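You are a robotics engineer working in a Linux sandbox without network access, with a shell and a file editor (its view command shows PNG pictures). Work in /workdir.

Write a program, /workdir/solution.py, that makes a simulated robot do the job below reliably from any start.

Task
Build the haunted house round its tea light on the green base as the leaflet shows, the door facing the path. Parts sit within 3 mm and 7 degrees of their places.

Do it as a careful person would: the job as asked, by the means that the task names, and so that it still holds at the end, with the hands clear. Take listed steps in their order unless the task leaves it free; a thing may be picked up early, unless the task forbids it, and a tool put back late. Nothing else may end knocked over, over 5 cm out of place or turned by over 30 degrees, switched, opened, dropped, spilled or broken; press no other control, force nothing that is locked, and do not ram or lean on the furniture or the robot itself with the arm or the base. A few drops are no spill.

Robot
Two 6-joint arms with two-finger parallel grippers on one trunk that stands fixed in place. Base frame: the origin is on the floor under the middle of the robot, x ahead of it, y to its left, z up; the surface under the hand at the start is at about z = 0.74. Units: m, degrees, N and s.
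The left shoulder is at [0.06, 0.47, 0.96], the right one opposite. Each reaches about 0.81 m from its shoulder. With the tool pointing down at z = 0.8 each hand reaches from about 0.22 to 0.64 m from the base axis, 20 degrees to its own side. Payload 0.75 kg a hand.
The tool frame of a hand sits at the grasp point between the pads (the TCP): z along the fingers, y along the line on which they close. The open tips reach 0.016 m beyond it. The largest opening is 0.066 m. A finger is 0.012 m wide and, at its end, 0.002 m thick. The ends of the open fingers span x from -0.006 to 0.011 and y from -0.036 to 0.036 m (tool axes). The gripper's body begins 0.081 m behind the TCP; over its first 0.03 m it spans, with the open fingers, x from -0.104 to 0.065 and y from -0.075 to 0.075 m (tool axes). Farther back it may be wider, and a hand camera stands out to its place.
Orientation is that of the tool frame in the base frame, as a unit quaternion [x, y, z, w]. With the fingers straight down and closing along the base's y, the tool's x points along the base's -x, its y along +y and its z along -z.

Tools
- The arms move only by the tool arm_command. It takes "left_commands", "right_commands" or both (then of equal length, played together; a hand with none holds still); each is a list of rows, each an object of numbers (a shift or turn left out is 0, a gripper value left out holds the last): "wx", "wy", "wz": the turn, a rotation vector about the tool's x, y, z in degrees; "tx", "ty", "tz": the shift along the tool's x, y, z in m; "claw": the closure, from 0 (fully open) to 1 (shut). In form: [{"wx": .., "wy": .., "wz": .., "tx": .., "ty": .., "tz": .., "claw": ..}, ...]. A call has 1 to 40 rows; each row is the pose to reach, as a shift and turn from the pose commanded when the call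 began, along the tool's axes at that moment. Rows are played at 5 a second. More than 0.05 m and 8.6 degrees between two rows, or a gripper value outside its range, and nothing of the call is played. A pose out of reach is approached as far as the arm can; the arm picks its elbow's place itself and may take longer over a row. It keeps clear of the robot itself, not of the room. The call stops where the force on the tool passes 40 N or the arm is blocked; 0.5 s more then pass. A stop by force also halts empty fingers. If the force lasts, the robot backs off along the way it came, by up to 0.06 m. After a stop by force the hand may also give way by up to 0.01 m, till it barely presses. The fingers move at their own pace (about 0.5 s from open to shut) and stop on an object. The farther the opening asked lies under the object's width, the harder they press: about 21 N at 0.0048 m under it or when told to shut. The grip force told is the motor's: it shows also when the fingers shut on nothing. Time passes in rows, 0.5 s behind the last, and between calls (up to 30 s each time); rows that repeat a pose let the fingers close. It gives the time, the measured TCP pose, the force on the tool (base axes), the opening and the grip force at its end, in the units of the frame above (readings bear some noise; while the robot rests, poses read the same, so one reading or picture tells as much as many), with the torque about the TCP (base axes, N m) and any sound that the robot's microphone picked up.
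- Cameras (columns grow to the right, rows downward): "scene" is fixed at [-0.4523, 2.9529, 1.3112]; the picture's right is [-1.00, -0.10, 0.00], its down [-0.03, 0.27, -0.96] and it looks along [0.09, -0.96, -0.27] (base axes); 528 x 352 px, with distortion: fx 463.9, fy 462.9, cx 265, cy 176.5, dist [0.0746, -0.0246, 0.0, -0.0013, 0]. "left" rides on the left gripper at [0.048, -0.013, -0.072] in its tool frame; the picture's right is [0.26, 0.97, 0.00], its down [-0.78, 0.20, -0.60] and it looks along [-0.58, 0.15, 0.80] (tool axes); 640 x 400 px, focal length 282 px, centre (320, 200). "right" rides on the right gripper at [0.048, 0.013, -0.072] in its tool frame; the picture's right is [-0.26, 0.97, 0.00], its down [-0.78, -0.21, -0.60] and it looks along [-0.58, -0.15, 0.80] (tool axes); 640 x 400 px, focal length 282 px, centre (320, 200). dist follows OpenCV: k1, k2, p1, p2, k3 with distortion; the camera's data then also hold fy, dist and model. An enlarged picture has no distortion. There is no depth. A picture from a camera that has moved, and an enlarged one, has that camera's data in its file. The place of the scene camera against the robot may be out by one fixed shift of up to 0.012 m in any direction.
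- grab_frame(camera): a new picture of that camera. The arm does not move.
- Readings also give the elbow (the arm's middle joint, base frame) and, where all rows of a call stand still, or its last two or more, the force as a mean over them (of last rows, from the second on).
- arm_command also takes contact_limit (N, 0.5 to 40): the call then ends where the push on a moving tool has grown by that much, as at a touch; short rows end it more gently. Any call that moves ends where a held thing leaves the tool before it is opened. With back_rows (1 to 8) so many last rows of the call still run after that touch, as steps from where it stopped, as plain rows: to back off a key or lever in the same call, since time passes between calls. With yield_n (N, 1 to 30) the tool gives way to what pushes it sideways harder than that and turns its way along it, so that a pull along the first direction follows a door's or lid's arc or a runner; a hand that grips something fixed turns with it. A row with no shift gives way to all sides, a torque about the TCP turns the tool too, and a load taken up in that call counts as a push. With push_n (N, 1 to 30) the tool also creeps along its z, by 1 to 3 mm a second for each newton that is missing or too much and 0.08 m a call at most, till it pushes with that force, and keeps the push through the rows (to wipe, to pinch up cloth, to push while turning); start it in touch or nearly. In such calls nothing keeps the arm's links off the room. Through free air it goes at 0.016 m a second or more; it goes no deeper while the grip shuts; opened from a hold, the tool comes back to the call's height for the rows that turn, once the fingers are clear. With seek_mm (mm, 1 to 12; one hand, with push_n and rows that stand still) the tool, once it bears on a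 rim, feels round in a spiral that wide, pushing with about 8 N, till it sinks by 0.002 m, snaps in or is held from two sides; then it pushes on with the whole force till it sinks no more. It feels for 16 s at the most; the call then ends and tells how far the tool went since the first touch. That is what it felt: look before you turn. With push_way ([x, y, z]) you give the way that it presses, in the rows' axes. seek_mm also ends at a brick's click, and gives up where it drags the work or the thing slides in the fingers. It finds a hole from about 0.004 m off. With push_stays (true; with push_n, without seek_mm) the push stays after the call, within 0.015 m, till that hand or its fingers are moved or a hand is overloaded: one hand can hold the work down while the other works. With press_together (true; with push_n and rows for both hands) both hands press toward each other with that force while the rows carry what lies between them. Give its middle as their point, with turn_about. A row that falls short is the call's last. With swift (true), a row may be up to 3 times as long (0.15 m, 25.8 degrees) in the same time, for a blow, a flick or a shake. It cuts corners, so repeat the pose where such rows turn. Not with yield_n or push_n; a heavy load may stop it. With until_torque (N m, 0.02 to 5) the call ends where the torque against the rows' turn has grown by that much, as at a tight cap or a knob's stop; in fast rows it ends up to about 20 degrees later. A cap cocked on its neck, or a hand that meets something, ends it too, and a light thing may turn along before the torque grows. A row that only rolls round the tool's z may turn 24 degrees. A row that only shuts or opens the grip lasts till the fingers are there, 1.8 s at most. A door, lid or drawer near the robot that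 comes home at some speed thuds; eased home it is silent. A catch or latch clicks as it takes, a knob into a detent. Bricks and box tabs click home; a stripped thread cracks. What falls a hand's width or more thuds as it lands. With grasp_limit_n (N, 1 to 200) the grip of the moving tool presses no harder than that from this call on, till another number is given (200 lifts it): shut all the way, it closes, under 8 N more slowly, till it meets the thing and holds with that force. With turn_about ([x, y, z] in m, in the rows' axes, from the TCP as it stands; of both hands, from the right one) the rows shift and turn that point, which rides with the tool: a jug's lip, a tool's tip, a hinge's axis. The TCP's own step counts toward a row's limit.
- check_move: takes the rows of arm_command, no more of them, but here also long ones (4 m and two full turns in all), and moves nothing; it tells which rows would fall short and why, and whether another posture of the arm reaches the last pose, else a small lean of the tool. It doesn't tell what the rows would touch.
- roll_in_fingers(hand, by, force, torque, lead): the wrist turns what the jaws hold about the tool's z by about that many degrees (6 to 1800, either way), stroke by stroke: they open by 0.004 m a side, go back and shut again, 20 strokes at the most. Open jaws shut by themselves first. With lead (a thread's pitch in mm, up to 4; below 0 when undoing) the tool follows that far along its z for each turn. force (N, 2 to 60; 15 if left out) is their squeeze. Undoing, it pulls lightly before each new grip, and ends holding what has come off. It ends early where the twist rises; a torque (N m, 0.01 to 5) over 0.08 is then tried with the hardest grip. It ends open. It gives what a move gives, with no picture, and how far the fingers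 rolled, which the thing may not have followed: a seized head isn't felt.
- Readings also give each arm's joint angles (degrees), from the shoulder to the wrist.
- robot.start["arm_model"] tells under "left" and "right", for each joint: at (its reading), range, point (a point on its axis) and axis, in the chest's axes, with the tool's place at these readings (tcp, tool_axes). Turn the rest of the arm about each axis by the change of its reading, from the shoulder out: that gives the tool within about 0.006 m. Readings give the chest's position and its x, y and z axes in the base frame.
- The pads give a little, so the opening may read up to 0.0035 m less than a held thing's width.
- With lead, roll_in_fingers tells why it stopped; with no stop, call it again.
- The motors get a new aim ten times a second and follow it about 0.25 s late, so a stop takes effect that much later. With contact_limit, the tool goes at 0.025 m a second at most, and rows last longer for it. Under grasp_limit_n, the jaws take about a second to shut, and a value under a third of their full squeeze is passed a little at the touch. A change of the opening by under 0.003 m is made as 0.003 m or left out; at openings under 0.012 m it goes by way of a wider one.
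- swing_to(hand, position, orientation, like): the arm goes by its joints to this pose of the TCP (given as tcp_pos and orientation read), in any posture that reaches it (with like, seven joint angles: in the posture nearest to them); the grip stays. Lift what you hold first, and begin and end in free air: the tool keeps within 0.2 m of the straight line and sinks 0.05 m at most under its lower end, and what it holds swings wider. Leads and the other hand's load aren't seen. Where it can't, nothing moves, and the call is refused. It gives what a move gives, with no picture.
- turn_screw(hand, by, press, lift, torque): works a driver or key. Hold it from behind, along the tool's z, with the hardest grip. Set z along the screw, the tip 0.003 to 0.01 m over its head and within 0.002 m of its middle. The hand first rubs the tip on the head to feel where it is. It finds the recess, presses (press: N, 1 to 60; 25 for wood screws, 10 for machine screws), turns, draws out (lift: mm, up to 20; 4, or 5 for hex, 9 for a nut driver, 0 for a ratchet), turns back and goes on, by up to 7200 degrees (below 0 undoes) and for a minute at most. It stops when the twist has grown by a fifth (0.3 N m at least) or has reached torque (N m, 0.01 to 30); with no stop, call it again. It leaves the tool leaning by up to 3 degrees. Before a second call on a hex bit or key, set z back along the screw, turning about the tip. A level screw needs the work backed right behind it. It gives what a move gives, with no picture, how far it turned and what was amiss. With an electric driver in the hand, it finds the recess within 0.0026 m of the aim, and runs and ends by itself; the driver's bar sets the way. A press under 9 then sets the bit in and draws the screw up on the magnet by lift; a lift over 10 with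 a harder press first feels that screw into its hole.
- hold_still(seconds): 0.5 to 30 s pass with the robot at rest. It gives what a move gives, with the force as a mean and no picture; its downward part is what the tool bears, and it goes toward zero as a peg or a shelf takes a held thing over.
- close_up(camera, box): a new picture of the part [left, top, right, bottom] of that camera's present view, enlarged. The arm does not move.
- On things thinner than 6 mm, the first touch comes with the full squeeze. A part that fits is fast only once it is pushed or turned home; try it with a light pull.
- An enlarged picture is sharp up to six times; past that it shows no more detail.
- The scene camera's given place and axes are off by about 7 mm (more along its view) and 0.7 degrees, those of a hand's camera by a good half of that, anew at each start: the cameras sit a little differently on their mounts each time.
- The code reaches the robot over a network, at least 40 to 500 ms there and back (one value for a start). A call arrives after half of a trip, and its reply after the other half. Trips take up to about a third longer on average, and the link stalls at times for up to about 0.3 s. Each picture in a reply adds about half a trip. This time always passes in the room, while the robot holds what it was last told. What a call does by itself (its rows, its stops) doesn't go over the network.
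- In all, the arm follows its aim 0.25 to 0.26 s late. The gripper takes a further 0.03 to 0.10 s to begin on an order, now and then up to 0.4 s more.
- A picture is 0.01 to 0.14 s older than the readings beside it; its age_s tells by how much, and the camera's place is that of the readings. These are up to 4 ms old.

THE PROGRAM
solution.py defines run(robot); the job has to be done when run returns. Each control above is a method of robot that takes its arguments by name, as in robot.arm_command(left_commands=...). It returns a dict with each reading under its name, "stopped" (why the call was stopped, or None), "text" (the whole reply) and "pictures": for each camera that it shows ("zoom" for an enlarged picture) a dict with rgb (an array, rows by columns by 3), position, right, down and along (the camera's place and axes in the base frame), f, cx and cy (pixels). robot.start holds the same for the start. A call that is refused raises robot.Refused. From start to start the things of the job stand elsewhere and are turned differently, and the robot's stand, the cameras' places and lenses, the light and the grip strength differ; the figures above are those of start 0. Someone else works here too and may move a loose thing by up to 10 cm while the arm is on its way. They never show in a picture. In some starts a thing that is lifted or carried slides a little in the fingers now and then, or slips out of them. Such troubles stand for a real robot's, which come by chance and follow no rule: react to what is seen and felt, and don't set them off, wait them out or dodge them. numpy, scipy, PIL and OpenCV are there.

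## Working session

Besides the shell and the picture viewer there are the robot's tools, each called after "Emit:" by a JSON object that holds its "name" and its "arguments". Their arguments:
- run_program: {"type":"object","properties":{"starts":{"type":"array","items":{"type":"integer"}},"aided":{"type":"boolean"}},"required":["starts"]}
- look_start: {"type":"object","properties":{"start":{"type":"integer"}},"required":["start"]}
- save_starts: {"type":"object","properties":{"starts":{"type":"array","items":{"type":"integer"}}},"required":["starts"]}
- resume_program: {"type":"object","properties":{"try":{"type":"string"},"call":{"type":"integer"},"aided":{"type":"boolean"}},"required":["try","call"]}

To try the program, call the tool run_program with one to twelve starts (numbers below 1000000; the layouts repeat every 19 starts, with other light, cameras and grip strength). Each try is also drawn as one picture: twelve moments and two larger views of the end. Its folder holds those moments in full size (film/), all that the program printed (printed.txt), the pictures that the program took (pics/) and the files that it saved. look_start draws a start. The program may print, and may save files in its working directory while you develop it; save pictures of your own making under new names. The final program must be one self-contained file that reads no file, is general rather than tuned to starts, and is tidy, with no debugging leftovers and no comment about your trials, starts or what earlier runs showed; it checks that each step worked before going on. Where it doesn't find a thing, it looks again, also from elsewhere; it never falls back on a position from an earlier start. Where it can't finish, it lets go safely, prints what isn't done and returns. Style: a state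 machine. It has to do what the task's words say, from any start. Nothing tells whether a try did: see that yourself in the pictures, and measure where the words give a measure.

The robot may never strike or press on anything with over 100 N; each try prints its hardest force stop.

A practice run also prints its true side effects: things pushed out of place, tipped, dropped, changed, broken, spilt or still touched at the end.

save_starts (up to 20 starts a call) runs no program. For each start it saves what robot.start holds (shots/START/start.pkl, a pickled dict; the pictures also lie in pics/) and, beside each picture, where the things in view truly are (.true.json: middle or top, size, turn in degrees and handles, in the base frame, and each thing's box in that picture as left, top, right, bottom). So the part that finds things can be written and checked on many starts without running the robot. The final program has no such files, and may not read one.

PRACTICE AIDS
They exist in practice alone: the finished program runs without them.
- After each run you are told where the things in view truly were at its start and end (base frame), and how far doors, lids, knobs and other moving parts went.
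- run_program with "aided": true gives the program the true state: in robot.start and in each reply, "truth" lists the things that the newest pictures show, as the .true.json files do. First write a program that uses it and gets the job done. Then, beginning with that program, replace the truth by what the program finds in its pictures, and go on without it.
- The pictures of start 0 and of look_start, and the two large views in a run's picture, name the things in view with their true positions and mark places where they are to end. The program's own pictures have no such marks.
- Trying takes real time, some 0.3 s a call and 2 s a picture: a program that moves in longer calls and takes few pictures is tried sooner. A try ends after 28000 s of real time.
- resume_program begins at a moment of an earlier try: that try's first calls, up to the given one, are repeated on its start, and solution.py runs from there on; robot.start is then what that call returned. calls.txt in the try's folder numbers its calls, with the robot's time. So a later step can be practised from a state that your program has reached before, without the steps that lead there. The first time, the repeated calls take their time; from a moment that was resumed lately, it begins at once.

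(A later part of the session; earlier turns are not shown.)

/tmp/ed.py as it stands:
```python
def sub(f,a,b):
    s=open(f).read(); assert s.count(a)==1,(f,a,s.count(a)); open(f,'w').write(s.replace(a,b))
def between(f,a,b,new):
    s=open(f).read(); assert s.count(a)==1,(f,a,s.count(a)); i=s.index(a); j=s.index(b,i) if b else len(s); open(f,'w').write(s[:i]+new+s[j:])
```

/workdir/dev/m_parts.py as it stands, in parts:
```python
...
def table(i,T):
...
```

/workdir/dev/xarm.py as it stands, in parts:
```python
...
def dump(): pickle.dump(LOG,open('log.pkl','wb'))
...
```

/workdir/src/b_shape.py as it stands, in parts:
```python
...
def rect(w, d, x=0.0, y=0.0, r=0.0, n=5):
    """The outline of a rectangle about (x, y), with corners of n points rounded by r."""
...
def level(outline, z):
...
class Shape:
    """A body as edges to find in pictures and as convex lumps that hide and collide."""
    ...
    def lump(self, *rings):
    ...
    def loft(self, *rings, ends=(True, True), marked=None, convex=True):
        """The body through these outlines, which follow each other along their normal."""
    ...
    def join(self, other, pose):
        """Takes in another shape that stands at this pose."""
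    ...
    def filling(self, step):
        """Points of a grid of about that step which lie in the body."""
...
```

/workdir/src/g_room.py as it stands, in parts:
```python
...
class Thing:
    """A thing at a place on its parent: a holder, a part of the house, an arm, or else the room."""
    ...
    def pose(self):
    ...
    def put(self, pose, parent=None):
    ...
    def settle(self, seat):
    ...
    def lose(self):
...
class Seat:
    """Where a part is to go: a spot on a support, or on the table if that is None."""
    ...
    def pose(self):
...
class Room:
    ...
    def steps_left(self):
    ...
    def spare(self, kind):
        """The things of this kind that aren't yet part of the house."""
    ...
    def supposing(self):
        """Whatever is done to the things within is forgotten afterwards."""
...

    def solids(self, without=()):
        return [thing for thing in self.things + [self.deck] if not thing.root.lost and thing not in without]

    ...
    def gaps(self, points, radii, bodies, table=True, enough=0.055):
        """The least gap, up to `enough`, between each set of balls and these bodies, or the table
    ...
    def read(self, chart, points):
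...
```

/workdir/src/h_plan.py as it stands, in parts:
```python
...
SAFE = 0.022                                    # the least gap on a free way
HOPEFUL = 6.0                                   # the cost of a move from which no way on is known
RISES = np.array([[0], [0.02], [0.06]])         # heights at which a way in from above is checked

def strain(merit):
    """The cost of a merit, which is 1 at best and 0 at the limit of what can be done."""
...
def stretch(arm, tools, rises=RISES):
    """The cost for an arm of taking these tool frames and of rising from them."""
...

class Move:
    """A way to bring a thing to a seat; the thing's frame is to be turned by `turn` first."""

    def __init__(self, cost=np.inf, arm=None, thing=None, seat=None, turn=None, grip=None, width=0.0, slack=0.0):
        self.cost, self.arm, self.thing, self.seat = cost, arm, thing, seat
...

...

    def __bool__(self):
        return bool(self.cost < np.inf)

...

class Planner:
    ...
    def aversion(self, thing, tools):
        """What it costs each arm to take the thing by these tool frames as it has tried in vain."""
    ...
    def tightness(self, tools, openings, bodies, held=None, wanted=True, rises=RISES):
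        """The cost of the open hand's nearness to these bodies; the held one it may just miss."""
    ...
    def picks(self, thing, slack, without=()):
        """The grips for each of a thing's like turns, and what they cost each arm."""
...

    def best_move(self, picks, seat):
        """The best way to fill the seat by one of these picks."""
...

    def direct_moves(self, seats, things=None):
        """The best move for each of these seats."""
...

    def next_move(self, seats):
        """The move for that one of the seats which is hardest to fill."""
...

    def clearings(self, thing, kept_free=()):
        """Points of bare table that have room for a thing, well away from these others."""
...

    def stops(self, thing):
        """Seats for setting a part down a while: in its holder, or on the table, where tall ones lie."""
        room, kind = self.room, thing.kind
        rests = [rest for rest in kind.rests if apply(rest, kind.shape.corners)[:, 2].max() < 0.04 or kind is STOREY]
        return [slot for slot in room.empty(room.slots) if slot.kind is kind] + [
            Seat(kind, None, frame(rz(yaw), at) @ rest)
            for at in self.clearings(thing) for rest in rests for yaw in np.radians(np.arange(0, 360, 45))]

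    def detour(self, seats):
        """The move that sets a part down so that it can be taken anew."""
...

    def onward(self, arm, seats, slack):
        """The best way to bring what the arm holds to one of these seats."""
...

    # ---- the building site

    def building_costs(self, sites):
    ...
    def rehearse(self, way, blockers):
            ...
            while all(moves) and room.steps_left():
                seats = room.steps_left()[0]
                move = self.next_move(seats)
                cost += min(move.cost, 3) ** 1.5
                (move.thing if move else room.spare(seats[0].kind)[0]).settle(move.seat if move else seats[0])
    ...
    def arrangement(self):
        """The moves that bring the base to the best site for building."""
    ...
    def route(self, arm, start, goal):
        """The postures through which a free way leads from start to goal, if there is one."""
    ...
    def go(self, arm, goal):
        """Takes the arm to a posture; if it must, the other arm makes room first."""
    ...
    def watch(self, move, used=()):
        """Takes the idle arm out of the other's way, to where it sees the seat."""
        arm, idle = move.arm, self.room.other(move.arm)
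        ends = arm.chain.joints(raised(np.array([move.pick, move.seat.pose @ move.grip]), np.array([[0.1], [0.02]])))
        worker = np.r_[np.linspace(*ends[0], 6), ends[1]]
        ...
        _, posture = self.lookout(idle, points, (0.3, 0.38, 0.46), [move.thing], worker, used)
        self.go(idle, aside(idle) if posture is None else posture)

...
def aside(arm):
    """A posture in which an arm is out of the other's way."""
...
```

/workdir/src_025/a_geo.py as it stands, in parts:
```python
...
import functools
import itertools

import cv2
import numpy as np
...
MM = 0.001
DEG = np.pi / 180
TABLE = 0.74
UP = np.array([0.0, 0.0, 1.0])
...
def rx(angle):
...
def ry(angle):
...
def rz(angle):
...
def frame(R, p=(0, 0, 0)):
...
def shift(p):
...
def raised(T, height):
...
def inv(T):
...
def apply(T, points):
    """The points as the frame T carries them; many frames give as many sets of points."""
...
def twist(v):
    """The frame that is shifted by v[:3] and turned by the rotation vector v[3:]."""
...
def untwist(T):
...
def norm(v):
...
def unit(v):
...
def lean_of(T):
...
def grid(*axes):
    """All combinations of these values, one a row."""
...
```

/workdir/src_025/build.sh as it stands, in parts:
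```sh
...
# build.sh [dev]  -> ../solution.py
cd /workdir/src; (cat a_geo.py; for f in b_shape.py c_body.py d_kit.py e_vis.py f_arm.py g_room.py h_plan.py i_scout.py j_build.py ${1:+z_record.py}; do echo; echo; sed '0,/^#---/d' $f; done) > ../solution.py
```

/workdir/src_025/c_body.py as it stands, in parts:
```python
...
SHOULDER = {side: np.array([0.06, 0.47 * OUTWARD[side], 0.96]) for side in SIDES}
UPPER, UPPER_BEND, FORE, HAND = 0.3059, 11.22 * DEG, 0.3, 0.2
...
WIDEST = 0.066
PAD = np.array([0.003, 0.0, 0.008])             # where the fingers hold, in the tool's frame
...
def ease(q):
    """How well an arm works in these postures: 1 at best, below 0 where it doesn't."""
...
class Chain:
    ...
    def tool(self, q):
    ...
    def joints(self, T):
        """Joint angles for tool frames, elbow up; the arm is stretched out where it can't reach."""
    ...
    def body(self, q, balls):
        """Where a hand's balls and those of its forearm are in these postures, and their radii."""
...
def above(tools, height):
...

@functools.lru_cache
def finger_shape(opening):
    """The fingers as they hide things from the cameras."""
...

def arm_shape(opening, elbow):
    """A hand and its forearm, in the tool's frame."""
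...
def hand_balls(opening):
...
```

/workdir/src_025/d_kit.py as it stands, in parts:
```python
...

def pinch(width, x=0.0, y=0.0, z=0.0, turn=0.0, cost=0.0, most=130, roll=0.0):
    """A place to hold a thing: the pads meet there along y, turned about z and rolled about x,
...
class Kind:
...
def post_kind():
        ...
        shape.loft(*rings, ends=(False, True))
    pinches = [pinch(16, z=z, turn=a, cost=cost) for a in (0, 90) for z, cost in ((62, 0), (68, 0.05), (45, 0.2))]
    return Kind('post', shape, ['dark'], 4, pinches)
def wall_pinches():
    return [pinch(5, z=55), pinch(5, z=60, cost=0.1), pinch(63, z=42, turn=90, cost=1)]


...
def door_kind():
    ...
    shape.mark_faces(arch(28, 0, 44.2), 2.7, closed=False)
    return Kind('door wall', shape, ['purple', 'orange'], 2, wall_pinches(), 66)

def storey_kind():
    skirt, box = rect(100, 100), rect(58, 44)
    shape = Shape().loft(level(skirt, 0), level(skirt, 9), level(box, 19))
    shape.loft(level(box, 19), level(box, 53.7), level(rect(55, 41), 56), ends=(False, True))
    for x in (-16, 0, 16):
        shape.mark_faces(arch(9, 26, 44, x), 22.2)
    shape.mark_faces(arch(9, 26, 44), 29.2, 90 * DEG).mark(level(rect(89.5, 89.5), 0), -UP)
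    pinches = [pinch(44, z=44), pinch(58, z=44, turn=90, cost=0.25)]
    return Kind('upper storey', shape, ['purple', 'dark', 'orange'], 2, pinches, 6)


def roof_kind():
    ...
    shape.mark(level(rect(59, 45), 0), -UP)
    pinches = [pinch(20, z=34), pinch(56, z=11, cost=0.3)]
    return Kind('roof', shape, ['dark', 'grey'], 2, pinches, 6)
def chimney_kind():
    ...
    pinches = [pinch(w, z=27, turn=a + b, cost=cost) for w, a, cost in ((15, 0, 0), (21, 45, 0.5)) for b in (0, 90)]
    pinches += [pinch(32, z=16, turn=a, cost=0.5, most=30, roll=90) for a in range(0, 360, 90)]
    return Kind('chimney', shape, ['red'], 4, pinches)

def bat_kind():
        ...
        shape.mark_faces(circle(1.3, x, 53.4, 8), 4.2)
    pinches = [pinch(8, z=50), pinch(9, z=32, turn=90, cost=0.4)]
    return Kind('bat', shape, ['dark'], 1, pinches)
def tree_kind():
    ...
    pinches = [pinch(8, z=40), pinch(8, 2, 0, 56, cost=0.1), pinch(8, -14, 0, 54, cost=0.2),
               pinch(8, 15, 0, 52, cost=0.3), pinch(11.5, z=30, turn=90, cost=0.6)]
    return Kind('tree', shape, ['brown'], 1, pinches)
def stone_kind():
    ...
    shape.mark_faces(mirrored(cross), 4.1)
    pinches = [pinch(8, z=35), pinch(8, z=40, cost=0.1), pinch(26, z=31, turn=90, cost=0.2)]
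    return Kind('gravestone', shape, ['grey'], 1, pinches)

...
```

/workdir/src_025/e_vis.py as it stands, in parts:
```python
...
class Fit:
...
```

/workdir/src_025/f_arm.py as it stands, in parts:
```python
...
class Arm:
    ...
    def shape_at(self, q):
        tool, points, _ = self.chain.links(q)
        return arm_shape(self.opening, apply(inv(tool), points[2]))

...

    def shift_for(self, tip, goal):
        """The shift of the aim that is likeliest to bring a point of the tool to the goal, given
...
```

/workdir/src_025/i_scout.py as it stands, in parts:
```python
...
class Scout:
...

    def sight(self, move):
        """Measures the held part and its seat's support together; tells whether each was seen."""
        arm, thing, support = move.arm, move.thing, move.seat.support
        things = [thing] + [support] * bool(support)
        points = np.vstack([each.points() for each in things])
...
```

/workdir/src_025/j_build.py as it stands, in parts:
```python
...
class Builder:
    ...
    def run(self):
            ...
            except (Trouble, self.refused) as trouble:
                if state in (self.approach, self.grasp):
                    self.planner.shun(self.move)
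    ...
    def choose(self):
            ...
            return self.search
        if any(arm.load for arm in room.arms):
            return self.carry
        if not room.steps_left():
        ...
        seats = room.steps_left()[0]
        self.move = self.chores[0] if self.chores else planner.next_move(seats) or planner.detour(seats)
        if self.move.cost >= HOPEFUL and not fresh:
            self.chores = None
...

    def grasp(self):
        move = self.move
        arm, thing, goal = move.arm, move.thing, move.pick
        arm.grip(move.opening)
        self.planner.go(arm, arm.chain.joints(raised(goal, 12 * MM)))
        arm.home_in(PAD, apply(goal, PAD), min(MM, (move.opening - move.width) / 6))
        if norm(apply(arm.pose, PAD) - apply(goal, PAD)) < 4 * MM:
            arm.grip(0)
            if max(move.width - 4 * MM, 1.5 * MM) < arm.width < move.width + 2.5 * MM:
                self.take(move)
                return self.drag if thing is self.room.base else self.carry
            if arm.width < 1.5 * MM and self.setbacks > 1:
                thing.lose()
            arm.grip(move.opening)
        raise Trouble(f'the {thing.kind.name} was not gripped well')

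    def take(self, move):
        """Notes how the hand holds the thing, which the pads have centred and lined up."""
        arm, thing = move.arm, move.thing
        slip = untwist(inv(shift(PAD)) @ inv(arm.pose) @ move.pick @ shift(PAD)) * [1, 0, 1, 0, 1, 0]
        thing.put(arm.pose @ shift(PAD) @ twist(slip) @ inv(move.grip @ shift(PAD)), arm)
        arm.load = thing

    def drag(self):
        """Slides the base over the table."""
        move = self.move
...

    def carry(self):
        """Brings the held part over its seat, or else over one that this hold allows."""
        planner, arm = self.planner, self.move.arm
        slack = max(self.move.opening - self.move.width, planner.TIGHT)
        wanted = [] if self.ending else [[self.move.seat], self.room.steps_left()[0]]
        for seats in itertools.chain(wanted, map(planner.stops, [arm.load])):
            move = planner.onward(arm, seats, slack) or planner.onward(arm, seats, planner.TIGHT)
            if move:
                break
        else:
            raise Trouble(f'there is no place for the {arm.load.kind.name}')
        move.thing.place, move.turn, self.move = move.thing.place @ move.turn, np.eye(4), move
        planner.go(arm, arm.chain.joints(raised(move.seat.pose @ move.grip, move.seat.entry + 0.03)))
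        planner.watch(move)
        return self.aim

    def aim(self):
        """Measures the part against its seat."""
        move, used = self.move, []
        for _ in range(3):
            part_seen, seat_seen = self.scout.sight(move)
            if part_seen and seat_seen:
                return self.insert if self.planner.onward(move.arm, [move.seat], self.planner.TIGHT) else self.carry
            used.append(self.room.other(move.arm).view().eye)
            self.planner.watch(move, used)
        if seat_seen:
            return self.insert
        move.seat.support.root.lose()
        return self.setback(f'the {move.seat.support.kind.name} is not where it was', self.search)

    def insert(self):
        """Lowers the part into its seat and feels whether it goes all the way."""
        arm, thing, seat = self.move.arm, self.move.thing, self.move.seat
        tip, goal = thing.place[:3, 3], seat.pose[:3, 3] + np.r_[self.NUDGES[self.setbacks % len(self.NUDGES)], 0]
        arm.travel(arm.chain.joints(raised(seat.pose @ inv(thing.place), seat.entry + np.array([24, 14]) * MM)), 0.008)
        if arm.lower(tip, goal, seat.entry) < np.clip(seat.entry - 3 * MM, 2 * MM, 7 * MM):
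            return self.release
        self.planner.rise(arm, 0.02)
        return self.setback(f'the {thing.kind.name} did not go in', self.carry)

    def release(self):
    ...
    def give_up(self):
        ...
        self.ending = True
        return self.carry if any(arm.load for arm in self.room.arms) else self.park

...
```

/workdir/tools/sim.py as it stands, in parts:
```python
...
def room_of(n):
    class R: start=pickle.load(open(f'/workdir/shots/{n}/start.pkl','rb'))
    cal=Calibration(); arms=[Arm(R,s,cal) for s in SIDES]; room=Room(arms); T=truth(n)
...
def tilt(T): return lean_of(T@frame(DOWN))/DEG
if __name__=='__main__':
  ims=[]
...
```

```bash
cd /workdir/src; cat > /tmp/e2.py <<'E'
exec(open('/tmp/ed.py').read())
f='d_kit.py'
sub(f,"cost=0.0, most=130, roll=0.0):","cost=0.0, most=180, roll=0.0):")
sub(f,"""for a in (0, 90) for z, cost in ((62, 0), (68, 0.05), (45, 0.2))]""","""for a in (0, 90) for z, cost in ((62, 0), (68, 0.05), (45, 0.2), (16, 0.4))]""")
sub(f,"""    return [pinch(5, z=55), pinch(5, z=60, cost=0.1), pinch(63, z=42, turn=90, cost=1)]
""","""    faces = [pinch(5, z=55), pinch(5, z=60, cost=0.1)] + [pinch(5, x, 0, z, cost=0.5) for x, z in grid((-22, 22), (9, 55))]
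    edges = [pinch(63, z=z, turn=90, cost=1) for z in (14, 32, 50)]
    return faces + edges + [pinch(64, x, 0, 32, cost=1.5, roll=90) for x in (-20, 20)]
""")
sub(f,"""    return Kind('door wall', shape, ['purple', 'orange'], 2, wall_pinches(), 66)""","""    jambs = [pinch(19.5, 21.75, 0, z, 90, 0.6) for z in (10, 24)] + [pinch(22, z=53, cost=0.8, roll=90)]
    return Kind('door wall', shape, ['purple', 'orange'], 2, wall_pinches() + jambs, 66)""")
sub(f,"""    pinches = [pinch(20, z=34), pinch(56, z=11, cost=0.3)]""","""    pinches = [pinch(20, z=34), pinch(56, z=11, cost=0.3), pinch(36, 33, 0, 18, cost=0.6, roll=90)]
    pinches += [pinch(20, 26, 0, 34, cost=0.6), pinch(56, 26, 0, 6, cost=0.6)]""")
sub(f,"""    pinches += [pinch(32, z=16, turn=a, cost=0.5, most=30, roll=90) for a in range(0, 360, 90)]""","""    pinches += [pinch(32, z=16, turn=a, cost=0.5, most=30, roll=90) for a in range(0, 360, 90)]
    pinches += [pinch(12, z=7, turn=a, cost=0.3) for a in (0, 90)]""")
sub(f,"""    pinches = [pinch(8, z=50), pinch(9, z=32, turn=90, cost=0.4)]""","""    pinches = [pinch(8, z=50), pinch(8, z=12, cost=0.4), pinch(8, -15, 0, 54, cost=0.5), pinch(8, 15, 0, 54, cost=0.5)]
    pinches += [pinch(width, z=z, turn=90, cost=0.4) for width, z in ((9, 32), (9, 21), (14, 6))]""")
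sub(f,"""pinch(8, 15, 0, 52, cost=0.3), pinch(11.5, z=30, turn=90, cost=0.6)]""","""pinch(8, 15, 0, 52, cost=0.3), pinch(8, z=12, cost=0.4)]
    pinches += [pinch(11.5, z=30, turn=90, cost=0.6), pinch(18, z=6, turn=90, cost=0.4)]""")
sub(f,"""pinch(26, z=31, turn=90, cost=0.2)]""","""pinch(26, z=31, turn=90, cost=0.2)]
    pinches += [pinch(8, z=8, cost=0.4), pinch(26, z=9, turn=90, cost=0.4), pinch(44, z=22, cost=0.8, roll=90)]""")
sub(f,"""    shape = Shape().loft(level(skirt, 0), level(skirt, 9), level(box, 19))
    shape.loft(level(box, 19), level(box, 53.7), level(rect(55, 41), 56), ends=(False, True))
""","""    shape = Shape().loft(level(skirt, 0), level(skirt, 9), level(box, 19), convex=False)
    shape.lump(level(skirt, 6), level(skirt, 9), level(box, 19))
    for turn in np.radians([0, 90, 180, 270]):
        shape.lump(*[level(rect(100, 5.2, 0, 47.4), z) @ rz(turn) for z in (0, 6)])
    shape.loft(level(box, 19), level(box, 53.7), level(rect(55, 41), 56), ends=(False, True))
""")
sub(f,"""    pinches = [pinch(44, z=44), pinch(58, z=44, turn=90, cost=0.25)]
""","""    pinches = [pinch(44, z=44), pinch(58, z=44, turn=90, cost=0.25)]
    pinches += [pinch(5.2, 0, 47.4, -3.4, cost=1), pinch(5.2, 47.4, 0, -3.4, 90, 1)]
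""")

f='c_body.py'
between(f,'def arm_shape(','@functools.lru_cache\ndef hand_balls','''def arm_shape(elbow):
    """A hand without its fingers, and its forearm, in the tool's frame."""
    shape = Shape()
    for outline, front, back in ((rect(50, 156), -72, -120), (rect(182, 66, -17), -68, -128), (rect(90, 90), -120, -240)):
        shape.lump(level(outline, front), level(outline, back))
    cube = grid(*[(-35, 35)] * 3)
    return shape.lump(cube - UP * HAND / MM, cube + elbow / MM)


''')
sub(f,'''@functools.lru_cache
def finger_shape(''','''def backed(tools):
    """The tool frames, each drawn back along its fingers till these are well clear."""
    return tools @ shift(-0.08 * UP)


@functools.lru_cache
def finger_shape(''')
f='f_arm.py'
sub(f,"return arm_shape(self.opening, apply(inv(tool), points[2]))","return arm_shape(apply(inv(tool), points[2])).join(finger_shape(self.opening), np.eye(4))")
sub(f,'''    def shift_for(''','''    def glide(self, goal):
        """Goes slowly and straight to a tool frame close by."""
        here = self.pose
        self.travel(self.chain.joints(here @ twist(np.linspace(0, untwist(inv(here) @ goal), 5)[1:])), 0.012)

    def shift_for(''')

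f='h_plan.py'
sub(f,"""HOPEFUL = 6.0                                   # the cost of a move from which no way on is known
""","""EXCHANGE = 1.0                                  # the cost of passing a part from hand to hand
""")
sub(f,"""class Move:
    \"\"\"A way to bring a thing to a seat; the thing's frame is to be turned by `turn` first.\"\"\"
""","""class Move:
    \"\"\"A way to bring a thing to a seat, or without one to the other hand; the thing's frame is
    to be turned by `turn` first.\"\"\"
""")
between(f,'    def best_move(','    def direct_moves(','''    def seating(self, thing, seat, slack):
        """What it costs each arm to set a thing into this seat by each grip."""
        kind, bodies = seat.kind, self.room.solids([thing])
        tools = above(seat.pose @ kind.grips, TABLE + 2 * MM)
        costs = np.array([stretch(arm, tools, np.r_[RISES, [[seat.entry + 0.04]]]) for arm in self.room.arms])
        return costs + self.tightness(tools, kind.widths + slack, bodies, Thing(kind, seat.pose), costs.min(0) < np.inf)

    def best_move(self, picks, seat):
        """The best way to fill the seat by one of these picks."""
        kind, best = seat.kind, Move()
        for thing, slack, grips, costs in picks:
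            if costs.min() < best.cost:
                costs = costs + self.seating(thing, seat, slack)[:, None]
                a, k, g = np.unravel_index(costs.argmin(), costs.shape)
                best = min(best, Move(costs[a, k, g], self.room.arms[a], thing, seat, kind.turns[k], grips[k, g],
                                      kind.widths[g], slack))
        return best

''')
between(f,'    def next_move(','    def clearings(','''    def hardest_move(self, seats):
        """The direct move for that one of the seats which is hardest to fill."""
        return max(filter(None, self.direct_moves(seats)), default=Move())

    def next_move(self, seats):
        """The move that fills one of these seats; a part that has fallen over comes first."""
        spares = list(dict.fromkeys(thing for seat in seats for thing in self.room.spare(seat.kind)))
        for thing in sorted(spares, key=lambda thing: lean_of(thing.pose) < 5 * DEG):
            fitting = [seat for seat in seats if seat.kind is thing.kind]
            move = self.hardest_move(seats) if lean_of(thing.pose) < 5 * DEG else min(self.direct_moves(fitting, [thing]))
            if move.cost > 2 * EXCHANGE:
                move = min(move, self.relay(thing, fitting))
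            if move:
                break
        return move

''')
between(f,'    def stops(','    def onward(','''    def stops(self, thing):
        """Seats for setting a part down for good: in its holder, or on the table."""
        room, kind = self.room, thing.kind
        return [slot for slot in room.empty(room.slots) if slot.kind is kind] + [
            Seat(kind, None, frame(rz(yaw), at) @ rest @ turn) for at in self.clearings(thing) for rest in kind.rests
            for yaw, turn in itertools.product(np.radians(np.arange(0, 360, 45)), kind.turns[:1])]

''')
sub(f,'''    # ---- the building site
''','''    # ---- from hand to hand

    def meeting(self, kind, grip, width):
        """What each grip on a thing costs while another hand holds it by this one."""
        aloft = shift(2 * UP)
        thing = Thing(kind, aloft @ inv(grip))
        hand = [SimpleNamespace(shape=shape, pose=aloft, berth=berth * MM)
                for shape, berth in ((finger_shape(width + self.TIGHT), 2), (arm_shape(-0.3 * UP), 15))]
        tools = thing.pose @ kind.turns[:, None] @ kind.grips
        facing = 0.15 * (1 + tools[..., 2, 2])
        return facing + self.tightness(tools, kind.widths + self.LOOSE, hand, thing, rises=RISES[:1])

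    def prospects(self, thing, seats):
        """What it costs each arm from each grip on to get the thing into one of the seats, if need
        be by passing it on once."""
        kind = thing.kind
        direct = np.min([self.seating(thing, seat, self.LOOSE) for seat in seats], 0)
        costs = direct.copy()
        for a, own in enumerate(direct + kind.costs):
            for g in np.argsort(own)[:24:4]:
                passed = own[g] + 2 * EXCHANGE + self.meeting(kind, kind.grips[g], kind.widths[g]).min(0)
                costs[1 - a] = np.minimum(costs[1 - a], passed)
        return costs + kind.costs

    def offerings(self, arm, thing):
        """Postures between the arms in which this one may hold a thing out, and their costs."""
        x, y, z, tilt, bearing, roll = grid((0.3, 0.39, 0.48), np.arange(-0.2, 0.21, 0.1), (0.13, 0.19, 0.26),
                                            *map(np.radians, ((20, 45, 70, 95), (-50, -25, 0, 25, 50), range(0, 360, 30)))).T
        bearing += np.arctan2(y - SHOULDER[arm.side][1], x - SHOULDER[arm.side][0])
        tools = frame(rz(bearing) @ ry(np.pi - tilt) @ rz(roll), np.c_[x, y, TABLE + z])
        postures = arm.chain.joints(tools)
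        costs = strain(np.minimum(ease(postures), ease(arm.chain.joints(backed(tools)))) - 0.2) + 2 * z
        some = self.chance.permutation(np.flatnonzero(costs < np.inf))[:2500]
        balls = np.r_[hand_balls(WIDEST)[:18], [(0, 0, 0, 1.5 * thing.shape.radius)]]
        some = some[self.room.gaps(*arm.chain.body(postures[some], balls), self.room.solids([thing])) > SAFE]
        return postures[some], costs[some]

    def exchange(self, giver, thing, grip, width, prospects, offerings):
        """The best move by which the other arm takes over a thing that is held by this grip."""
        room, kind, taker = self.room, thing.kind, self.room.other(giver)
        costs = prospects[room.arms.index(taker)] + self.meeting(kind, grip, width) + EXCHANGE
        turns, grips = np.unravel_index(np.argsort(costs, None)[:40], costs.shape)
        postures, efforts = offerings
        tools = giver.chain.tool(postures)[:, None] @ inv(grip) @ kind.turns[turns] @ kind.grips[grips]
        reaches = taker.chain.joints(np.array([tools, backed(tools)]))
        costs = costs[turns, grips] + efforts[:, None] + strain(ease(reaches).min(0) - 0.2)
        costs += self.aversion(thing, tools)[room.arms.index(taker)]
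        for p, n in zip(*np.unravel_index(np.argsort(costs, None)[:600:3], costs.shape)):
            points, radii = taker.chain.body(reaches[:, p, n], hand_balls(WIDEST)[:18])
            if costs[p, n] < np.inf and room.gaps(points, radii, room.solids([thing])).min() > SAFE + 0.01:
                other = SimpleNamespace(shape=giver.shape_at(postures[p]), pose=giver.chain.tool(postures[p]), berth=0)
                if room.gaps(points, radii, [other]).min() > 0.012:
                    g = grips[n]
                    move = Move(costs[p, n], taker, thing, None, kind.turns[turns[n]], kind.grips[g], kind.widths[g], self.LOOSE)
                    move.offer = postures[p]
                    return move
        return Move()

    def relay(self, thing, seats):
        """The best pick of a thing from which it can reach one of the seats by way of the other hand."""
        kind, best, tried = thing.kind, Move(), []
        prospects, offerings = self.prospects(thing, seats), [self.offerings(arm, thing) for arm in self.room.arms]
        for _, slack, grips, costs in (self.picks(thing, slack) for slack in (self.LOOSE, self.TIGHT)):
            for a, k, g in zip(*np.unravel_index(np.argsort(costs, None)[:(costs < np.inf).sum()], costs.shape)):
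                move = Move(costs[a, k, g], self.room.arms[a], thing, None, kind.turns[k], grips[k, g], kind.widths[g], slack)
                if len(tried) < 12 and move.cost + 1.5 * EXCHANGE < best.cost and not any(move.like(other) for other in tried):
                    tried.append(move)
                    move.cost += self.exchange(move.arm, thing, move.grip, move.width, prospects, offerings[a]).cost
                    best = min(best, move)
        return best

    def handing_over(self, arm, seats):
        """The best move by which the other arm takes over what this one holds, for one of these seats."""
        thing = arm.load
        return self.exchange(arm, thing, inv(thing.place), arm.opening, self.prospects(thing, seats), self.offerings(arm, thing))

    # ---- the building site
''')
sub(f,'''    def __bool__(self):''','''    def like(self, other):
        apart = untwist(inv(self.pick) @ other.pick)
        return self.arm is other.arm and norm(apart[:3]) < 8 * MM and norm(apart[3:]) < 25 * DEG

    def __bool__(self):''')
sub(f,"move = self.next_move(seats)\n                cost +=","move = self.hardest_move(seats)\n                cost +=")
sub('a_geo.py','import itertools\n','import itertools\nfrom types import SimpleNamespace\n')

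f='j_build.py'
sub(f,"""        self.move = self.chores[0] if self.chores else planner.next_move(seats) or planner.detour(seats)
        if self.move.cost >= HOPEFUL and not fresh:""","""        self.move = self.chores[0] if self.chores else planner.next_move(seats)
        if not self.move and not fresh:""")
sub(f,"        seats = room.steps_left()[0]\n        self.move = self.chores[0] if self.chores else planner.next_move(seats)","        self.move = self.chores[0] if self.chores else planner.next_move(room.steps_left()[0])")
sub(f,"if state in (self.approach, self.grasp):","if state in (self.approach, self.grasp, self.offer, self.take_over):")
between(f,'    def grasp(self):','    def drag(self):','''    def grasp(self):
        move = self.move
        arm, thing = move.arm, move.thing
        arm.grip(move.opening)
        self.planner.go(arm, arm.chain.joints(raised(move.pick, 12 * MM)))
        if self.pinch(move):
            return self.drag if thing is self.room.base else self.carry
        if arm.width < 1.5 * MM and self.setbacks > 1:
            thing.lose()
        arm.grip(move.opening)
        raise Trouble(f'the {thing.kind.name} was not gripped well')

    def pinch(self, move):
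        """Closes the hand on the thing and tells whether it holds. The pads centre it and line it up."""
        arm, pad = move.arm, move.pick @ shift(PAD)
        arm.home_in(PAD, pad[:3, 3], min(MM, (move.opening - move.width) / 6))
        if norm(apply(arm.pose, PAD) - pad[:3, 3]) < 4 * MM:
            arm.grip(0)
            if max(move.width - 4 * MM, 1.5 * MM) < arm.width < move.width + 2.5 * MM:
                slip = untwist(inv(arm.pose @ shift(PAD)) @ pad) * [1, 0, 1, 0, 1, 0]
                move.thing.put(arm.pose @ shift(PAD) @ twist(slip) @ inv(move.grip @ shift(PAD)), arm)
                arm.load = move.thing
        return bool(arm.load)

''')
between(f,'    def carry(self):','    def aim(self):','''    def carry(self):
        """Brings the held part over its seat, or else over one that this hold allows."""
        planner, arm = self.planner, self.room.holder()
        slack = max(self.move.opening - self.move.width, planner.TIGHT)
        seats = [seat for seat in self.room.steps_left()[0] if seat.kind is arm.load.kind and not self.ending]
        meant = [self.move.seat] if self.move.seat and not self.ending else []
        move = planner.onward(arm, meant, slack) or planner.onward(arm, seats, slack)
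        if not move and seats:
            self.move = planner.handing_over(arm, seats) or self.move
            if self.move.arm is not arm:
                return self.offer
        move = move or planner.onward(arm, planner.stops(arm.load), slack)
        if not move:
            raise Trouble(f'there is no place for the {arm.load.kind.name}')
        move.thing.place, move.turn, self.move = move.thing.place @ move.turn, np.eye(4), move
        planner.go(arm, arm.chain.joints(raised(move.seat.pose @ move.grip, move.seat.entry + 0.03)))
        planner.watch(move)
        return self.aim

    def offer(self):
        """Holds the part out to the other hand, which comes up and looks at it."""
        move, giver = self.move, self.room.holder()
        self.planner.go(giver, move.offer)
        move.arm.grip(move.opening)
        self.planner.go(move.arm, move.arm.chain.joints(backed(move.pick)))
        self.scout.sight(giver, None)
        apart = untwist(inv(backed(move.pick)) @ move.arm.pose)
        if norm(apart[:3]) > 0.015 or norm(apart[3:]) > 12 * DEG:
            return self.setback(f'the {move.thing.kind.name} has turned in the hand', self.carry)
        return self.take_over

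    def take_over(self):
        """The other hand grips the part, and the first lets go and draws back."""
        move, giver = self.move, self.room.holder()
        try:
            move.arm.glide(move.pick)
            if not self.pinch(move):
                raise Trouble(f'the {move.thing.kind.name} was not taken over')
        finally:
            empty = giver if move.arm.load else move.arm
            empty.load = None
            empty.grip(min(giver.opening + self.planner.LOOSE, WIDEST) if empty is giver else move.opening)
            empty.glide(backed(empty.pose))
        giver.grip(WIDEST)
        self.attempts += 1
        return self.carry if self.attempts <= self.PATIENCE else self.give_up

''')
sub(f,"self.scout.sight(move)","self.scout.sight(move.arm, move.seat.support)")
sub(f,"        if any(arm.load for arm in room.arms):\n","        if room.holder():\n")
sub(f,"return self.carry if any(arm.load for arm in self.room.arms) else self.park","return self.carry if self.room.holder() else self.park")
sub('g_room.py','''    def solids(self''','''    def holder(self):
        return next((arm for arm in self.arms if arm.load), None)

    def solids(self''')
f='i_scout.py'
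sub(f,'''    def sight(self, move):
        """Measures the held part and its seat's support together; tells whether each was seen."""
        arm, thing, support = move.arm, move.thing, move.seat.support
''','''    def sight(self, arm, support):
        """Measures what the arm holds, together with a support if given; tells whether each was seen."""
        thing = arm.load
''')
f='h_plan.py'
sub(f,'''        ends = arm.chain.joints(raised(np.array([move.pick''','''        if not move.seat:
            return self.go(idle, aside(idle))
        ends = arm.chain.joints(raised(np.array([move.pick''')
sub(f,"self.go(idle, aside(idle) if posture is None else posture)","return self.go(idle, aside(idle) if posture is None else posture)")
E
python /tmp/e2.py; grep -n "HOPEFUL\|arm_shape" *.py; cat ../tools/rp.py | head -40
```

```text
c_body.py:119:def arm_shape(elbow):
f_arm.py:105:        return arm_shape(apply(inv(tool), points[2])).join(finger_shape(self.opening), np.eye(4))
h_plan.py:183:                for shape, berth in ((finger_shape(width + self.TIGHT), 2), (arm_shape(-0.3 * UP), 15))]
"""offline helpers: recorded runs, overlays"""
import sys,pickle,glob,json,os,cv2,re
sys.path.insert(0,'/workdir/src')
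import numpy as np
from PIL import Image
np.set_printoptions(precision=2,suppress=True,linewidth=200)
def rundir(n): return glob.glob(f'/workdir/runs/{n:03d}_*')[0] if isinstance(n,int) else n
def runs(k): return sorted(glob.glob(f'/workdir/runs/{k:03d}_*'),key=lambda d:int(d.split('start')[1]))
def load(d):
    L=pickle.load(open(d+'/log.pkl','rb'))
    F=sorted([f for f in glob.glob(d+'/pics/*.png') if not os.path.basename(f).startswith('000_')],key=lambda f:int(os.path.basename(f).split('_')[0]))
    for i,(name,kw,r) in enumerate(L):
        if isinstance(r,dict):
            for k,p in r['pictures'].items(): p['file']=f'{d}/pics/000_{k}.png' if i==0 else F.pop(0) if F else None
    return L
def withrgb(r):
    r=dict(r); r['pictures']={k:dict(p,rgb=np.array(Image.open(p['file']).convert('RGB'))) for k,p in r['pictures'].items()}; return r
class End(BaseException): pass
class Replay:
    class Refused(Exception): pass
    def __init__(s,d,until=10**9): s.L=load(d); s.start=withrgb(s.L[0][2]); s.i=0; s.until=until
    def __getattr__(s,name):
        def call(**kw):
            s.i+=1
            if s.i>=len(s.L) or s.i>s.until: raise End('end')
            n,k,r=s.L[s.i]
            if n!=name: raise End(f'diverged at {s.i}: {n} vs {name}')
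            if isinstance(r,str): raise s.Refused(r)
            return withrgb(r)
        return call
def pictures(d,M,cal=None):
    """all pictures of a run as M.Picture"""
    R=Replay(d); cal=cal or M.Calibration(); arms={s:M.Arm(R,s,cal) for s in M.SIDES}; out=[]
    for i,(n,kw,r) in enumerate(R.L):
        if not i or isinstance(r,str): continue
        if n in('grab_frame','close_up'):
            a=arms[kw['camera']]; a.opening=a.width
            class One:
                def grab_frame(s,camera): return {'pictures':{camera:list(withrgb(r)['pictures'].values())[0]}}
            a.robot=One(); p=a.picture(); p.call=i; p.zoom=n=='close_up'; out.append(p)
```

```bash
cd /workdir/src; cat > /tmp/e3.py <<'E'
exec(open('/tmp/ed.py').read())
f='h_plan.py'
between(f,'    def onward(','    # ---- from hand to hand','''    def onward(self, arm, seats):
        """The best way to bring what the arm holds to one of these seats."""
        thing, best = arm.load, Move()
        grips = inv(thing.place @ thing.kind.turns)
        for seat, slack in itertools.product(seats, (self.LOOSE, self.TIGHT)):
            balls = hand_balls(min(arm.opening + slack, WIDEST))
            tools = raised(seat.pose @ grips, np.r_[RISES, [[seat.entry + 0.04]]])
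            gaps = self.room.gaps(apply(tools, balls[:, :3]), balls[:, 3], self.room.solids([thing]))
            costs = strain(ease(arm.chain.joints(tools)).min(0) + 0.05) + strain(gaps.min(0) / (6 * MM) + 0.4)
            costs += 0.3 * (np.arange(len(grips)) > 0) + 0.4 * (slack < self.LOOSE)
            k = costs.argmin()
            best = min(best, Move(costs[k], arm, thing, seat, thing.kind.turns[k], grips[k], arm.opening, slack))
        return best

''')
between(f,'    def stops(','    def onward(','''    def stops(self, thing):
        """Seats for setting a part down for good: in its holder, or on the table."""
        room, kind = self.room, thing.kind
        return [slot for slot in room.empty(room.slots) if slot.kind is kind] + [
            Seat(kind, None, frame(rz(yaw), at) @ rest)
            for at in self.clearings(thing) for rest in kind.rests for yaw in np.radians(np.arange(0, 360, 45))]

''')
f='j_build.py'
sub(f,"        slack = max(self.move.opening - self.move.width, planner.TIGHT)\n","")
sub(f,"planner.onward(arm, meant, slack) or planner.onward(arm, seats, slack)","planner.onward(arm, meant) or planner.onward(arm, seats)")
sub(f,"planner.stops(arm.load), slack)","planner.stops(arm.load))")
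sub(f,"[move.seat], self.planner.TIGHT)","[move.seat])")
E
python /tmp/e3.py; cd ../tools; cat > fallen.py <<'E'
"""planning only: fallen.py [k=kindprefix] [s=seed] layouts: each part falls somewhere on its way; can it be brought home?"""
from sim import *
import j_build as J
from j_build import *
from scipy.optimize import minimize
OPT=dict(a.split('=') for a in sys.argv[1:] if '=' in a); SEED=int(OPT.get('s',0))
def fall(room,thing,a,c,rng):
    k=thing.kind; low=[r for r in k.rests if apply(r,k.shape.corners)[:,2].max()<.02] if k in (POST,BAT,TREE,STONE,WALL,DOOR) else k.rests
    B=k.balls[k.balls[:,3]<2*MM,:3]; B=np.r_[B,k.shape.filling(5*MM)] if k not in(STOREY,ROOF) else np.r_[B,k.balls[:,:3]]; com=k.shape.filling(k.shape.radius/12).mean(0); bodies=room.solids([thing])
    for _ in range(50):
        at=a+(c-a)*rng.random()+rng.normal(0,.025,3); at[2]=TABLE; r=k.rests[0] if k in (STOREY,ROOF,LIGHT) and rng.random()<.4 else low[rng.integers(len(low))]
        T=frame(rz(rng.random()*6.3),at)@r; near=[b for b in bodies if norm(apply(b.pose,b.shape.middle)-at)<b.shape.radius+k.shape.radius+.02]
        pen=lambda T:np.maximum(-room.gaps(apply(T,B)[:,None],np.zeros(1),near,True,.002),0)
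        h=next((h for h in np.arange(0,.021,.001) if pen(raised(T,h)).max()<.3*MM),None)
        if h is None or at[0]<.22: continue
        if h==0: return T
        C=raised(T,h)@shift(com); P=lambda v:shift([0,0,v[0]*MM])@shift(C[:3,3])@frame(Rotation.from_rotvec(np.r_[v[1:],0]*.03).as_matrix()@C[:3,:3])@shift(-com)
        v=minimize(lambda v:v[0]+5*((pen(P(v))/MM)**2).sum(),np.zeros(3),method='Nelder-Mead',options=dict(initial_simplex=np.r_[[np.zeros(3)],-2*np.eye(3)],maxfev=400)).x
        return P(v)
def scenarios(n):
    room=room_of(n); rng=np.random.default_rng(n+100*SEED); cache=f'data/fall_{n}_{SEED}.pkl'; falls=pickle.load(open(cache,'rb')) if os.path.exists(cache) else {}
    class R: start=pickle.load(open(f'/workdir/shots/{n}/start.pkl','rb')); Refused=KeyError
    def travel(s,route,pace=.04,opening=None): s.q=np.array(route[-1])
    def grip(s,o): s.width=o or b.move.width; s.opening=s.width
    def to(s,tip,goal,*a): s.q=s.chain.joints(shift(goal-apply(s.pose,tip))@s.pose); return 0
    Arm.travel,Arm.grip,Arm.home_in,Arm.lower,Arm.relax=travel,grip,to,to,lambda s:0
    Scout.look=lambda *a:None; Scout.refit=lambda *a:True; Scout.gauge=lambda s,parts,p:[(1,0,1)]*len(parts); Scout.sight=lambda s,*m:(1,1)
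    pl=Planner(room); i=0
    for m in pl.arrangement(): do(m)
    while room.steps_left():
        seats=room.steps_left()[0]; m=pl.hardest_move(seats); thing=m.thing if m else room.spare(seats[0].kind)[0]; seat=m.seat if m else seats[0]; k=thing.kind; i+=1
        if i not in falls: falls[i]=fall(room,thing,thing.pose[:3,3].copy(),seat.pose[:3,3],rng); pickle.dump(falls,open(cache,'wb'))
        T=falls[i]
        if T is not None and re.match(OPT.get('k',''),k.name) and int(OPT.get('i',i))==i:
            with room.supposing():
                thing.put(T); b=Builder(R); b.room=room; b.planner=Planner(room); b.scout=Scout(room,b.planner); b.calibration.views=[1]; b.chores=[]; log=[]; t0=time.time()
                for x in room.arms: x.q=aside(x); x.load=None; x.opening=WIDEST
                if 'i' in OPT: pickle.dump((n,i),open('/tmp/sc.pkl','wb')); exec(open(OPT['x']).read(),dict(globals(),**locals()))
                def logged(name):
                    f=getattr(b,name)
                    def g():
                        m=b.move; log.append(f"{'>' if name=='offer' else m.thing.kind.name[:4]} {m.arm.side[0]}{m.cost:.1f} w{m.width*1000:.0f}{'t'*(m.opening-m.width<.006)} {tilt(m.pick):.0f}{'s'*bool(m.seat)}"); return f()
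                    setattr(b,name,g)
                logged('approach'); logged('offer'); ch=b.choose
                b.choose=lambda: None if thing not in room.spare(k) else ch()
                b.report=lambda:None; b.setback=lambda reason,st,sb=b.setback:(log.append(str(reason)[-18:]),sb(reason,st))[1]; J.print=lambda *a:None
                b.survey=b.choose; b.run()
                print(n,i,'OK  ' if thing not in room.spare(k) else 'FAIL',k.name,'l%.0f'%(lean_of(T)/DEG),(apply(T,k.shape.middle)*1000).round(),'%.0fs'%(time.time()-t0),'|'.join(log[:7]),flush=True)
            for x in room.arms: x.load=None; x.opening=WIDEST
        thing.settle(seat)
for n in [int(a) for a in sys.argv[1:] if '=' not in a]: scenarios(n)
E
export OMP_NUM_THREADS=1; (timeout 500 python fallen.py 0 2 > /tmp/f0.txt 2>&1 & timeout 500 python fallen.py 1 3 > /tmp/f1.txt 2>&1; wait); cat /tmp/f0.txt /tmp/f1.txt | cut -c1-170
```

```text
Traceback (most recent call last):
  File "/workdir/tools/fallen.py", line 51, in <module>
    for n in [int(a) for a in sys.argv[1:] if '=' not in a]: scenarios(n)
                                                             ~~~~~~~~~^^^
  File "/workdir/tools/fallen.py", line 47, in scenarios
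    b.survey=b.choose; b.run()
                       ~~~~~^^
  File "/workdir/src/j_build.py", line 24, in run
    state = state()
  File "/workdir/tools/fallen.py", line 42, in g
    m=b.move; log.append(f"{'>' if name=='offer' else m.thing.kind.name[:4]} {m.arm.side[0]}{m.cost:.1f} w{m.width*1000:.0f}{'t'*(m.opening-m.width<.006)} {tilt(m.pick):.
                                                                                                                             ~~~^^~~~~~~~~~~~~~~~~~~~~~~~
TypeError: can't multiply sequence by non-int of type 'numpy.bool'
Traceback (most recent call last):
  File "/workdir/tools/fallen.py", line 51, in <module>
    for n in [int(a) for a in sys.argv[1:] if '=' not in a]: scenarios(n)
                                                             ~~~~~~~~~^^^
  File "/workdir/tools/fallen.py", line 47, in scenarios
    b.survey=b.choose; b.run()
                       ~~~~~^^
  File "/workdir/src/j_build.py", line 24, in run
    state = state()
  File "/workdir/tools/fallen.py", line 42, in g
    m=b.move; log.append(f"{'>' if name=='offer' else m.thing.kind.name[:4]} {m.arm.side[0]}{m.cost:.1f} w{m.width*1000:.0f}{'t'*(m.opening-m.width<.006)} {tilt(m.pick):.
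                                                                                                                             ~~~^^~~~~~~~~~~~~~~~~~~~~~~~
TypeError: can't multiply sequence by non-int of type 'numpy.bool'
```

```bash
cd /workdir/tools; sed -i "s/'t'\*(m.opening-m.width<.006)/'t'*bool(m.opening-m.width<.006)/" fallen.py; export OMP_NUM_THREADS=1; (timeout 500 python fallen.py 0 2 > /tmp/f0.txt 2>&1 & timeout 500 python fallen.py 1 3 > /tmp/f1.txt 2>&1; wait); cat /tmp/f0.txt /tmp/f1.txt | cut -c1-150
```

```text
0 1 OK   tea light l95 [315.  74. 757.] 13s base r0.0 w55t 0s|tea  l1.9 w37t 46s
0 2 OK   post l90 [429. -35. 762.] 1s post r0.6 w16 30s
0 3 OK   post l90 [357. -64. 762.] 1s post r0.8 w16 50s
0 4 OK   post l90 [ 456. -235.  762.] 2s post r1.5 w16t 30s
0 5 OK   post l76 [ 536. -323.  756.] 1s post r1.1 w16 16s
0 6 OK   window wall l90 [368. 106. 743.] 3s wind l3.5 w63t 0|> r1.5 w5 90
0 7 FAIL window wall l85 [371. 144. 748.] 8s wind l0.0 w5 0s
0 8 FAIL window wall l86 [435. 139. 749.] 7s 
0 9 OK   door wall l90 [366. 202. 757.] 14s door l3.1 w20 0|> r1.5 w5 90|turned in the hand|> r1.5 w5 78|turned in the hand|> r1.5 w5 78|turned in the
0 10 OK   upper storey l8 [446. 149. 777.] 1s uppe l0.0 w44 7s
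0 11 OK   roof l180 [390. 279. 758.] 2s roof l2.1 w56 0|> r1.5 w20 150
0 12 OK   chimney l180 [413. -56. 770.] 2s chim r2.4 w12 20|> l1.4 w15 150
0 13 OK   chimney l0 [447. -36. 756.] 0s chim r0.3 w15 30s
0 14 OK   bat l114 [ 459. -333.  756.] 3s bat r2.2 w14 4|> l1.6 w8 112
0 15 OK   tree l90 [ 443. -195.  758.] 2s tree r3.0 w18 0|> l1.7 w8 90
0 16 FAIL gravestone l74 [ 411. -157.  753.] 1s 
2 1 OK   tea light l0 [274. 378. 758.] 0s tea  l0.6 w37 20s
2 2 OK   post l79 [439.  29. 761.] 0s post r0.5 w16 19s
2 3 OK   post l90 [414.  19. 762.] 1s post r0.8 w16 20s
2 4 OK   post l90 [ 482. -151.  762.] 2s post r3.2 w16 10|> l1.4 w16 110
2 5 OK   post l90 [387.  -2. 762.] 1s post r1.0 w16 60s
2 6 OK   window wall l103 [335. 177. 749.] 4s wind l6.2 w63t 33|> r4.5 w5 79|> l1.5 w5 101
2 7 FAIL window wall l90 [326. 287. 757.] 32s wind l4.2 w63t 0|> r2.2 w5 90|turned in the hand|> r2.3 w5 80|turned in the hand|> r2.3 w5 80|turned in 
2 8 FAIL window wall l90 [324. 139. 757.] 38s wind l3.8 w63t 0|> r1.6 w5 90|turned in the hand|> r1.6 w5 102|turned in the hand|> r1.6 w5 102|turned i
2 9 OK   door wall l90 [247. 196. 743.] 3s door l3.3 w20 20|> r1.5 w5 90
2 10 OK   upper storey l122 [486. 314. 772.] 4s uppe l3.2 w5 2|> r1.7 w44 110
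2 11 OK   roof l180 [367. 224. 758.] 3s roof l2.0 w56 0|> r1.7 w20 120
2 12 OK   chimney l0 [291. 143. 756.] 3s chim r0.1 w15 20s|chim l0.0 w15 10s
2 13 OK   chimney l86 [ 468. -295.  747.] 1s chim r0.8 w15 16s
2 14 OK   bat l90 [ 446. -140.  758.] 2s bat r2.8 w9 0|> l1.5 w8 90
2 15 OK   tree l90 [463. -48. 758.] 4s tree r4.4 w18 0|> l2.3 w8 90|turned in the hand|> l2.3 w8 78|turned in the hand|> l2.3 w8 78
2 16 OK   gravestone l90 [375. -47. 758.] 5s grav r5.7 w44 20|> l3.9 w26 130|> r1.4 w8 148
1 1 OK   tea light l131 [392. 114. 766.] 2s tea  l2.4 w37 7|> r1.9 w37 129
1 2 OK   post l90 [496.   9. 748.] 1s post l0.8 w16 20s
1 3 OK   post l103 [447. -22. 756.] 3s post r1.9 w16 17|> l1.5 w16 103
1 4 OK   post l103 [463. -57. 756.] 2s post r1.8 w16 7|> l1.5 w16 103
1 5 FAIL post l90 [ 464. -117.  762.] 31s base r0.2 w50t 0s
1 6 OK   window wall l90 [376. 131. 757.] 3s wind l3.6 w63t 10|> r1.5 w5 90
1 7 OK   window wall l90 [373. 274. 757.] 4s wind l3.8 w63t 10|> r1.6 w5 90
1 8 FAIL window wall l114 [418. 229. 755.] 15s base l0.4 w20t 10s
1 9 OK   door wall l90 [327. 199. 750.] 7s door l2.4 w20 18|> r1.6 w5 93|turned in the hand|> r1.5 w5 87|turned in the hand|> r1.5 w5 89
1 10 OK   upper storey l115 [598. 218. 777.] 3s uppe l3.2 w5 5|> r1.5 w44 155
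1 11 OK   roof l13 [421. 329. 767.] 1s roof l0.0 w20 13s
1 12 OK   chimney l0 [331. -47. 770.] 3s chim l0.1 w15 30s
1 13 OK   chimney l180 [ 613. -117.  756.] 1s chim r2.0 w12 40|> l1.4 w15 160
1 14 OK   bat l90 [ 496. -180.  758.] 3s bat r2.9 w9 0|> l1.7 w8 90
1 15 OK   tree l87 [297.  64. 758.] 3s tree r3.0 w18 4|> l1.6 w8 90
1 16 OK   gravestone l89 [ 416. -113.  758.] 4s grav r3.2 w26 1|> l1.9 w26 119
3 1 OK   tea light l0 [307. 406. 758.] 0s tea  l0.5 w37 10s
3 2 OK   post l90 [423.   1. 748.] 1s post l1.1 w16 20s
3 3 FAIL post l88 [444. -30. 751.] 14s post r0.1 w16 30s|post r0.0 w16 10s
3 4 OK   post l90 [ 471. -111.  762.] 3s post r3.4 w16t 0|> l1.5 w16 110
3 5 OK   post l90 [ 383. -107.  762.] 3s post r2.2 w16 0|> l1.5 w16 110
3 6 OK   window wall l90 [392. 130. 757.] 4s wind l3.8 w63t 20|> r1.5 w5 90
3 7 OK   window wall l86 [413. 144. 757.] 5s wind l4.3 w63t 35|> r2.2 w5 83
3 8 FAIL window wall l87 [361. 254. 749.] 9s 
3 9 OK   door wall l93 [297. 133. 757.] 3s door l3.9 w63t 7|> r1.7 w5 91
3 10 OK   upper storey l0 [543. 268. 768.] 0s uppe l0.0 w44 0s
3 11 OK   roof l0 [483. 215. 758.] 0s roof l0.0 w20 0s
3 12 OK   chimney l12 [383. -34. 769.] 1s chim r0.1 w15 20s
3 13 OK   chimney l0 [359. -34. 756.] 1s chim r0.3 w15 20s
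3 14 OK   bat l90 [ 434. -100.  758.] 3s bat r4.5 w9 20|> l3.0 w8 90|turned in the hand|> l3.0 w8 87
3 15 OK   gravestone l90 [346. -58. 744.] 2s grav r4.0 w26 20|> l2.3 w8 90
3 16 OK   tree l90 [407. 140. 758.] 3s tree l5.5 w12 20|> r3.8 w18 100|> l1.4 w8 113
```

```bash
cd /workdir/tools; cat > show.py <<'E'
"""show.py layout:index ... -> pics/fall.png, a sketch of each fallen part"""
from sim import *
def sketch(room,thing,text,extra=[]):
    c=apply(thing.pose,thing.shape.middle); R=rx(-35*DEG)@rz(90*DEG+20*DEG); im=np.full((260,300,3),235,np.uint8); F=[]
    col={BASE:(60,160,60),WALL:(140,40,200),DOOR:(170,60,200),STOREY:(140,40,200),ROOF:(70,70,90),CHIMNEY:(230,0,0),POST_RACK:(170,170,170),WALL_RACK:(170,170,170),LIGHT:(255,200,0),LEAFLET:(220,220,200)}
    for t,k in [(t,(255,120,0) if t is thing else col.get(t.kind,(80,80,80))) for t in room.solids([room.deck])]+[(t,(90,160,255)) for t in extra]:
        for L in t.shape.lumps:
            P=apply(t.pose,L); h=ConvexHull(P)
            for s,e in zip(h.simplices,h.equations):
                Q=(P[s]-c)@R.T; n=R@e[:3]
                if n[2]>0: F.append((Q[:,2].mean()-9*(getattr(t,'kind',0) in PLATES),Q,np.array(k)*(.55+.45*abs(n@unit([.4,.3,.8])))))
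    for _,Q,k in sorted(F,key=lambda f:f[0]): cv2.fillConvexPoly(im,(Q[:,:2]*[1500,-1500]+[150,140]).astype(np.int32),k.tolist())
    cv2.putText(im,text,(4,16),0,0.5,(0,0,0)); return im
if __name__=='__main__':
  ims=[]
  for a in sys.argv[1:]:
    n,j,*s=map(int,a.split(':')); room=room_of(n); pl=Planner(room); falls=pickle.load(open(f'data/fall_{n}_{(s or [0])[0]}.pkl','rb'))
    for m in pl.arrangement(): do(m)
    for i in range(1,j+1):
        seats=room.steps_left()[0]; m=pl.hardest_move(seats); thing=m.thing if m else room.spare(seats[0].kind)[0]; thing.settle(m.seat if m else seats[0])
    thing.put(falls[j]); ims.append(sketch(room,thing,a))
  sheet(ims,4,out='/workdir/pics/fall.png')
E
export OMP_NUM_THREADS=1; python show.py 0:7 0:8 0:16 1:5 1:8 3:3 3:8 2:8
```

```text
(no output)
```

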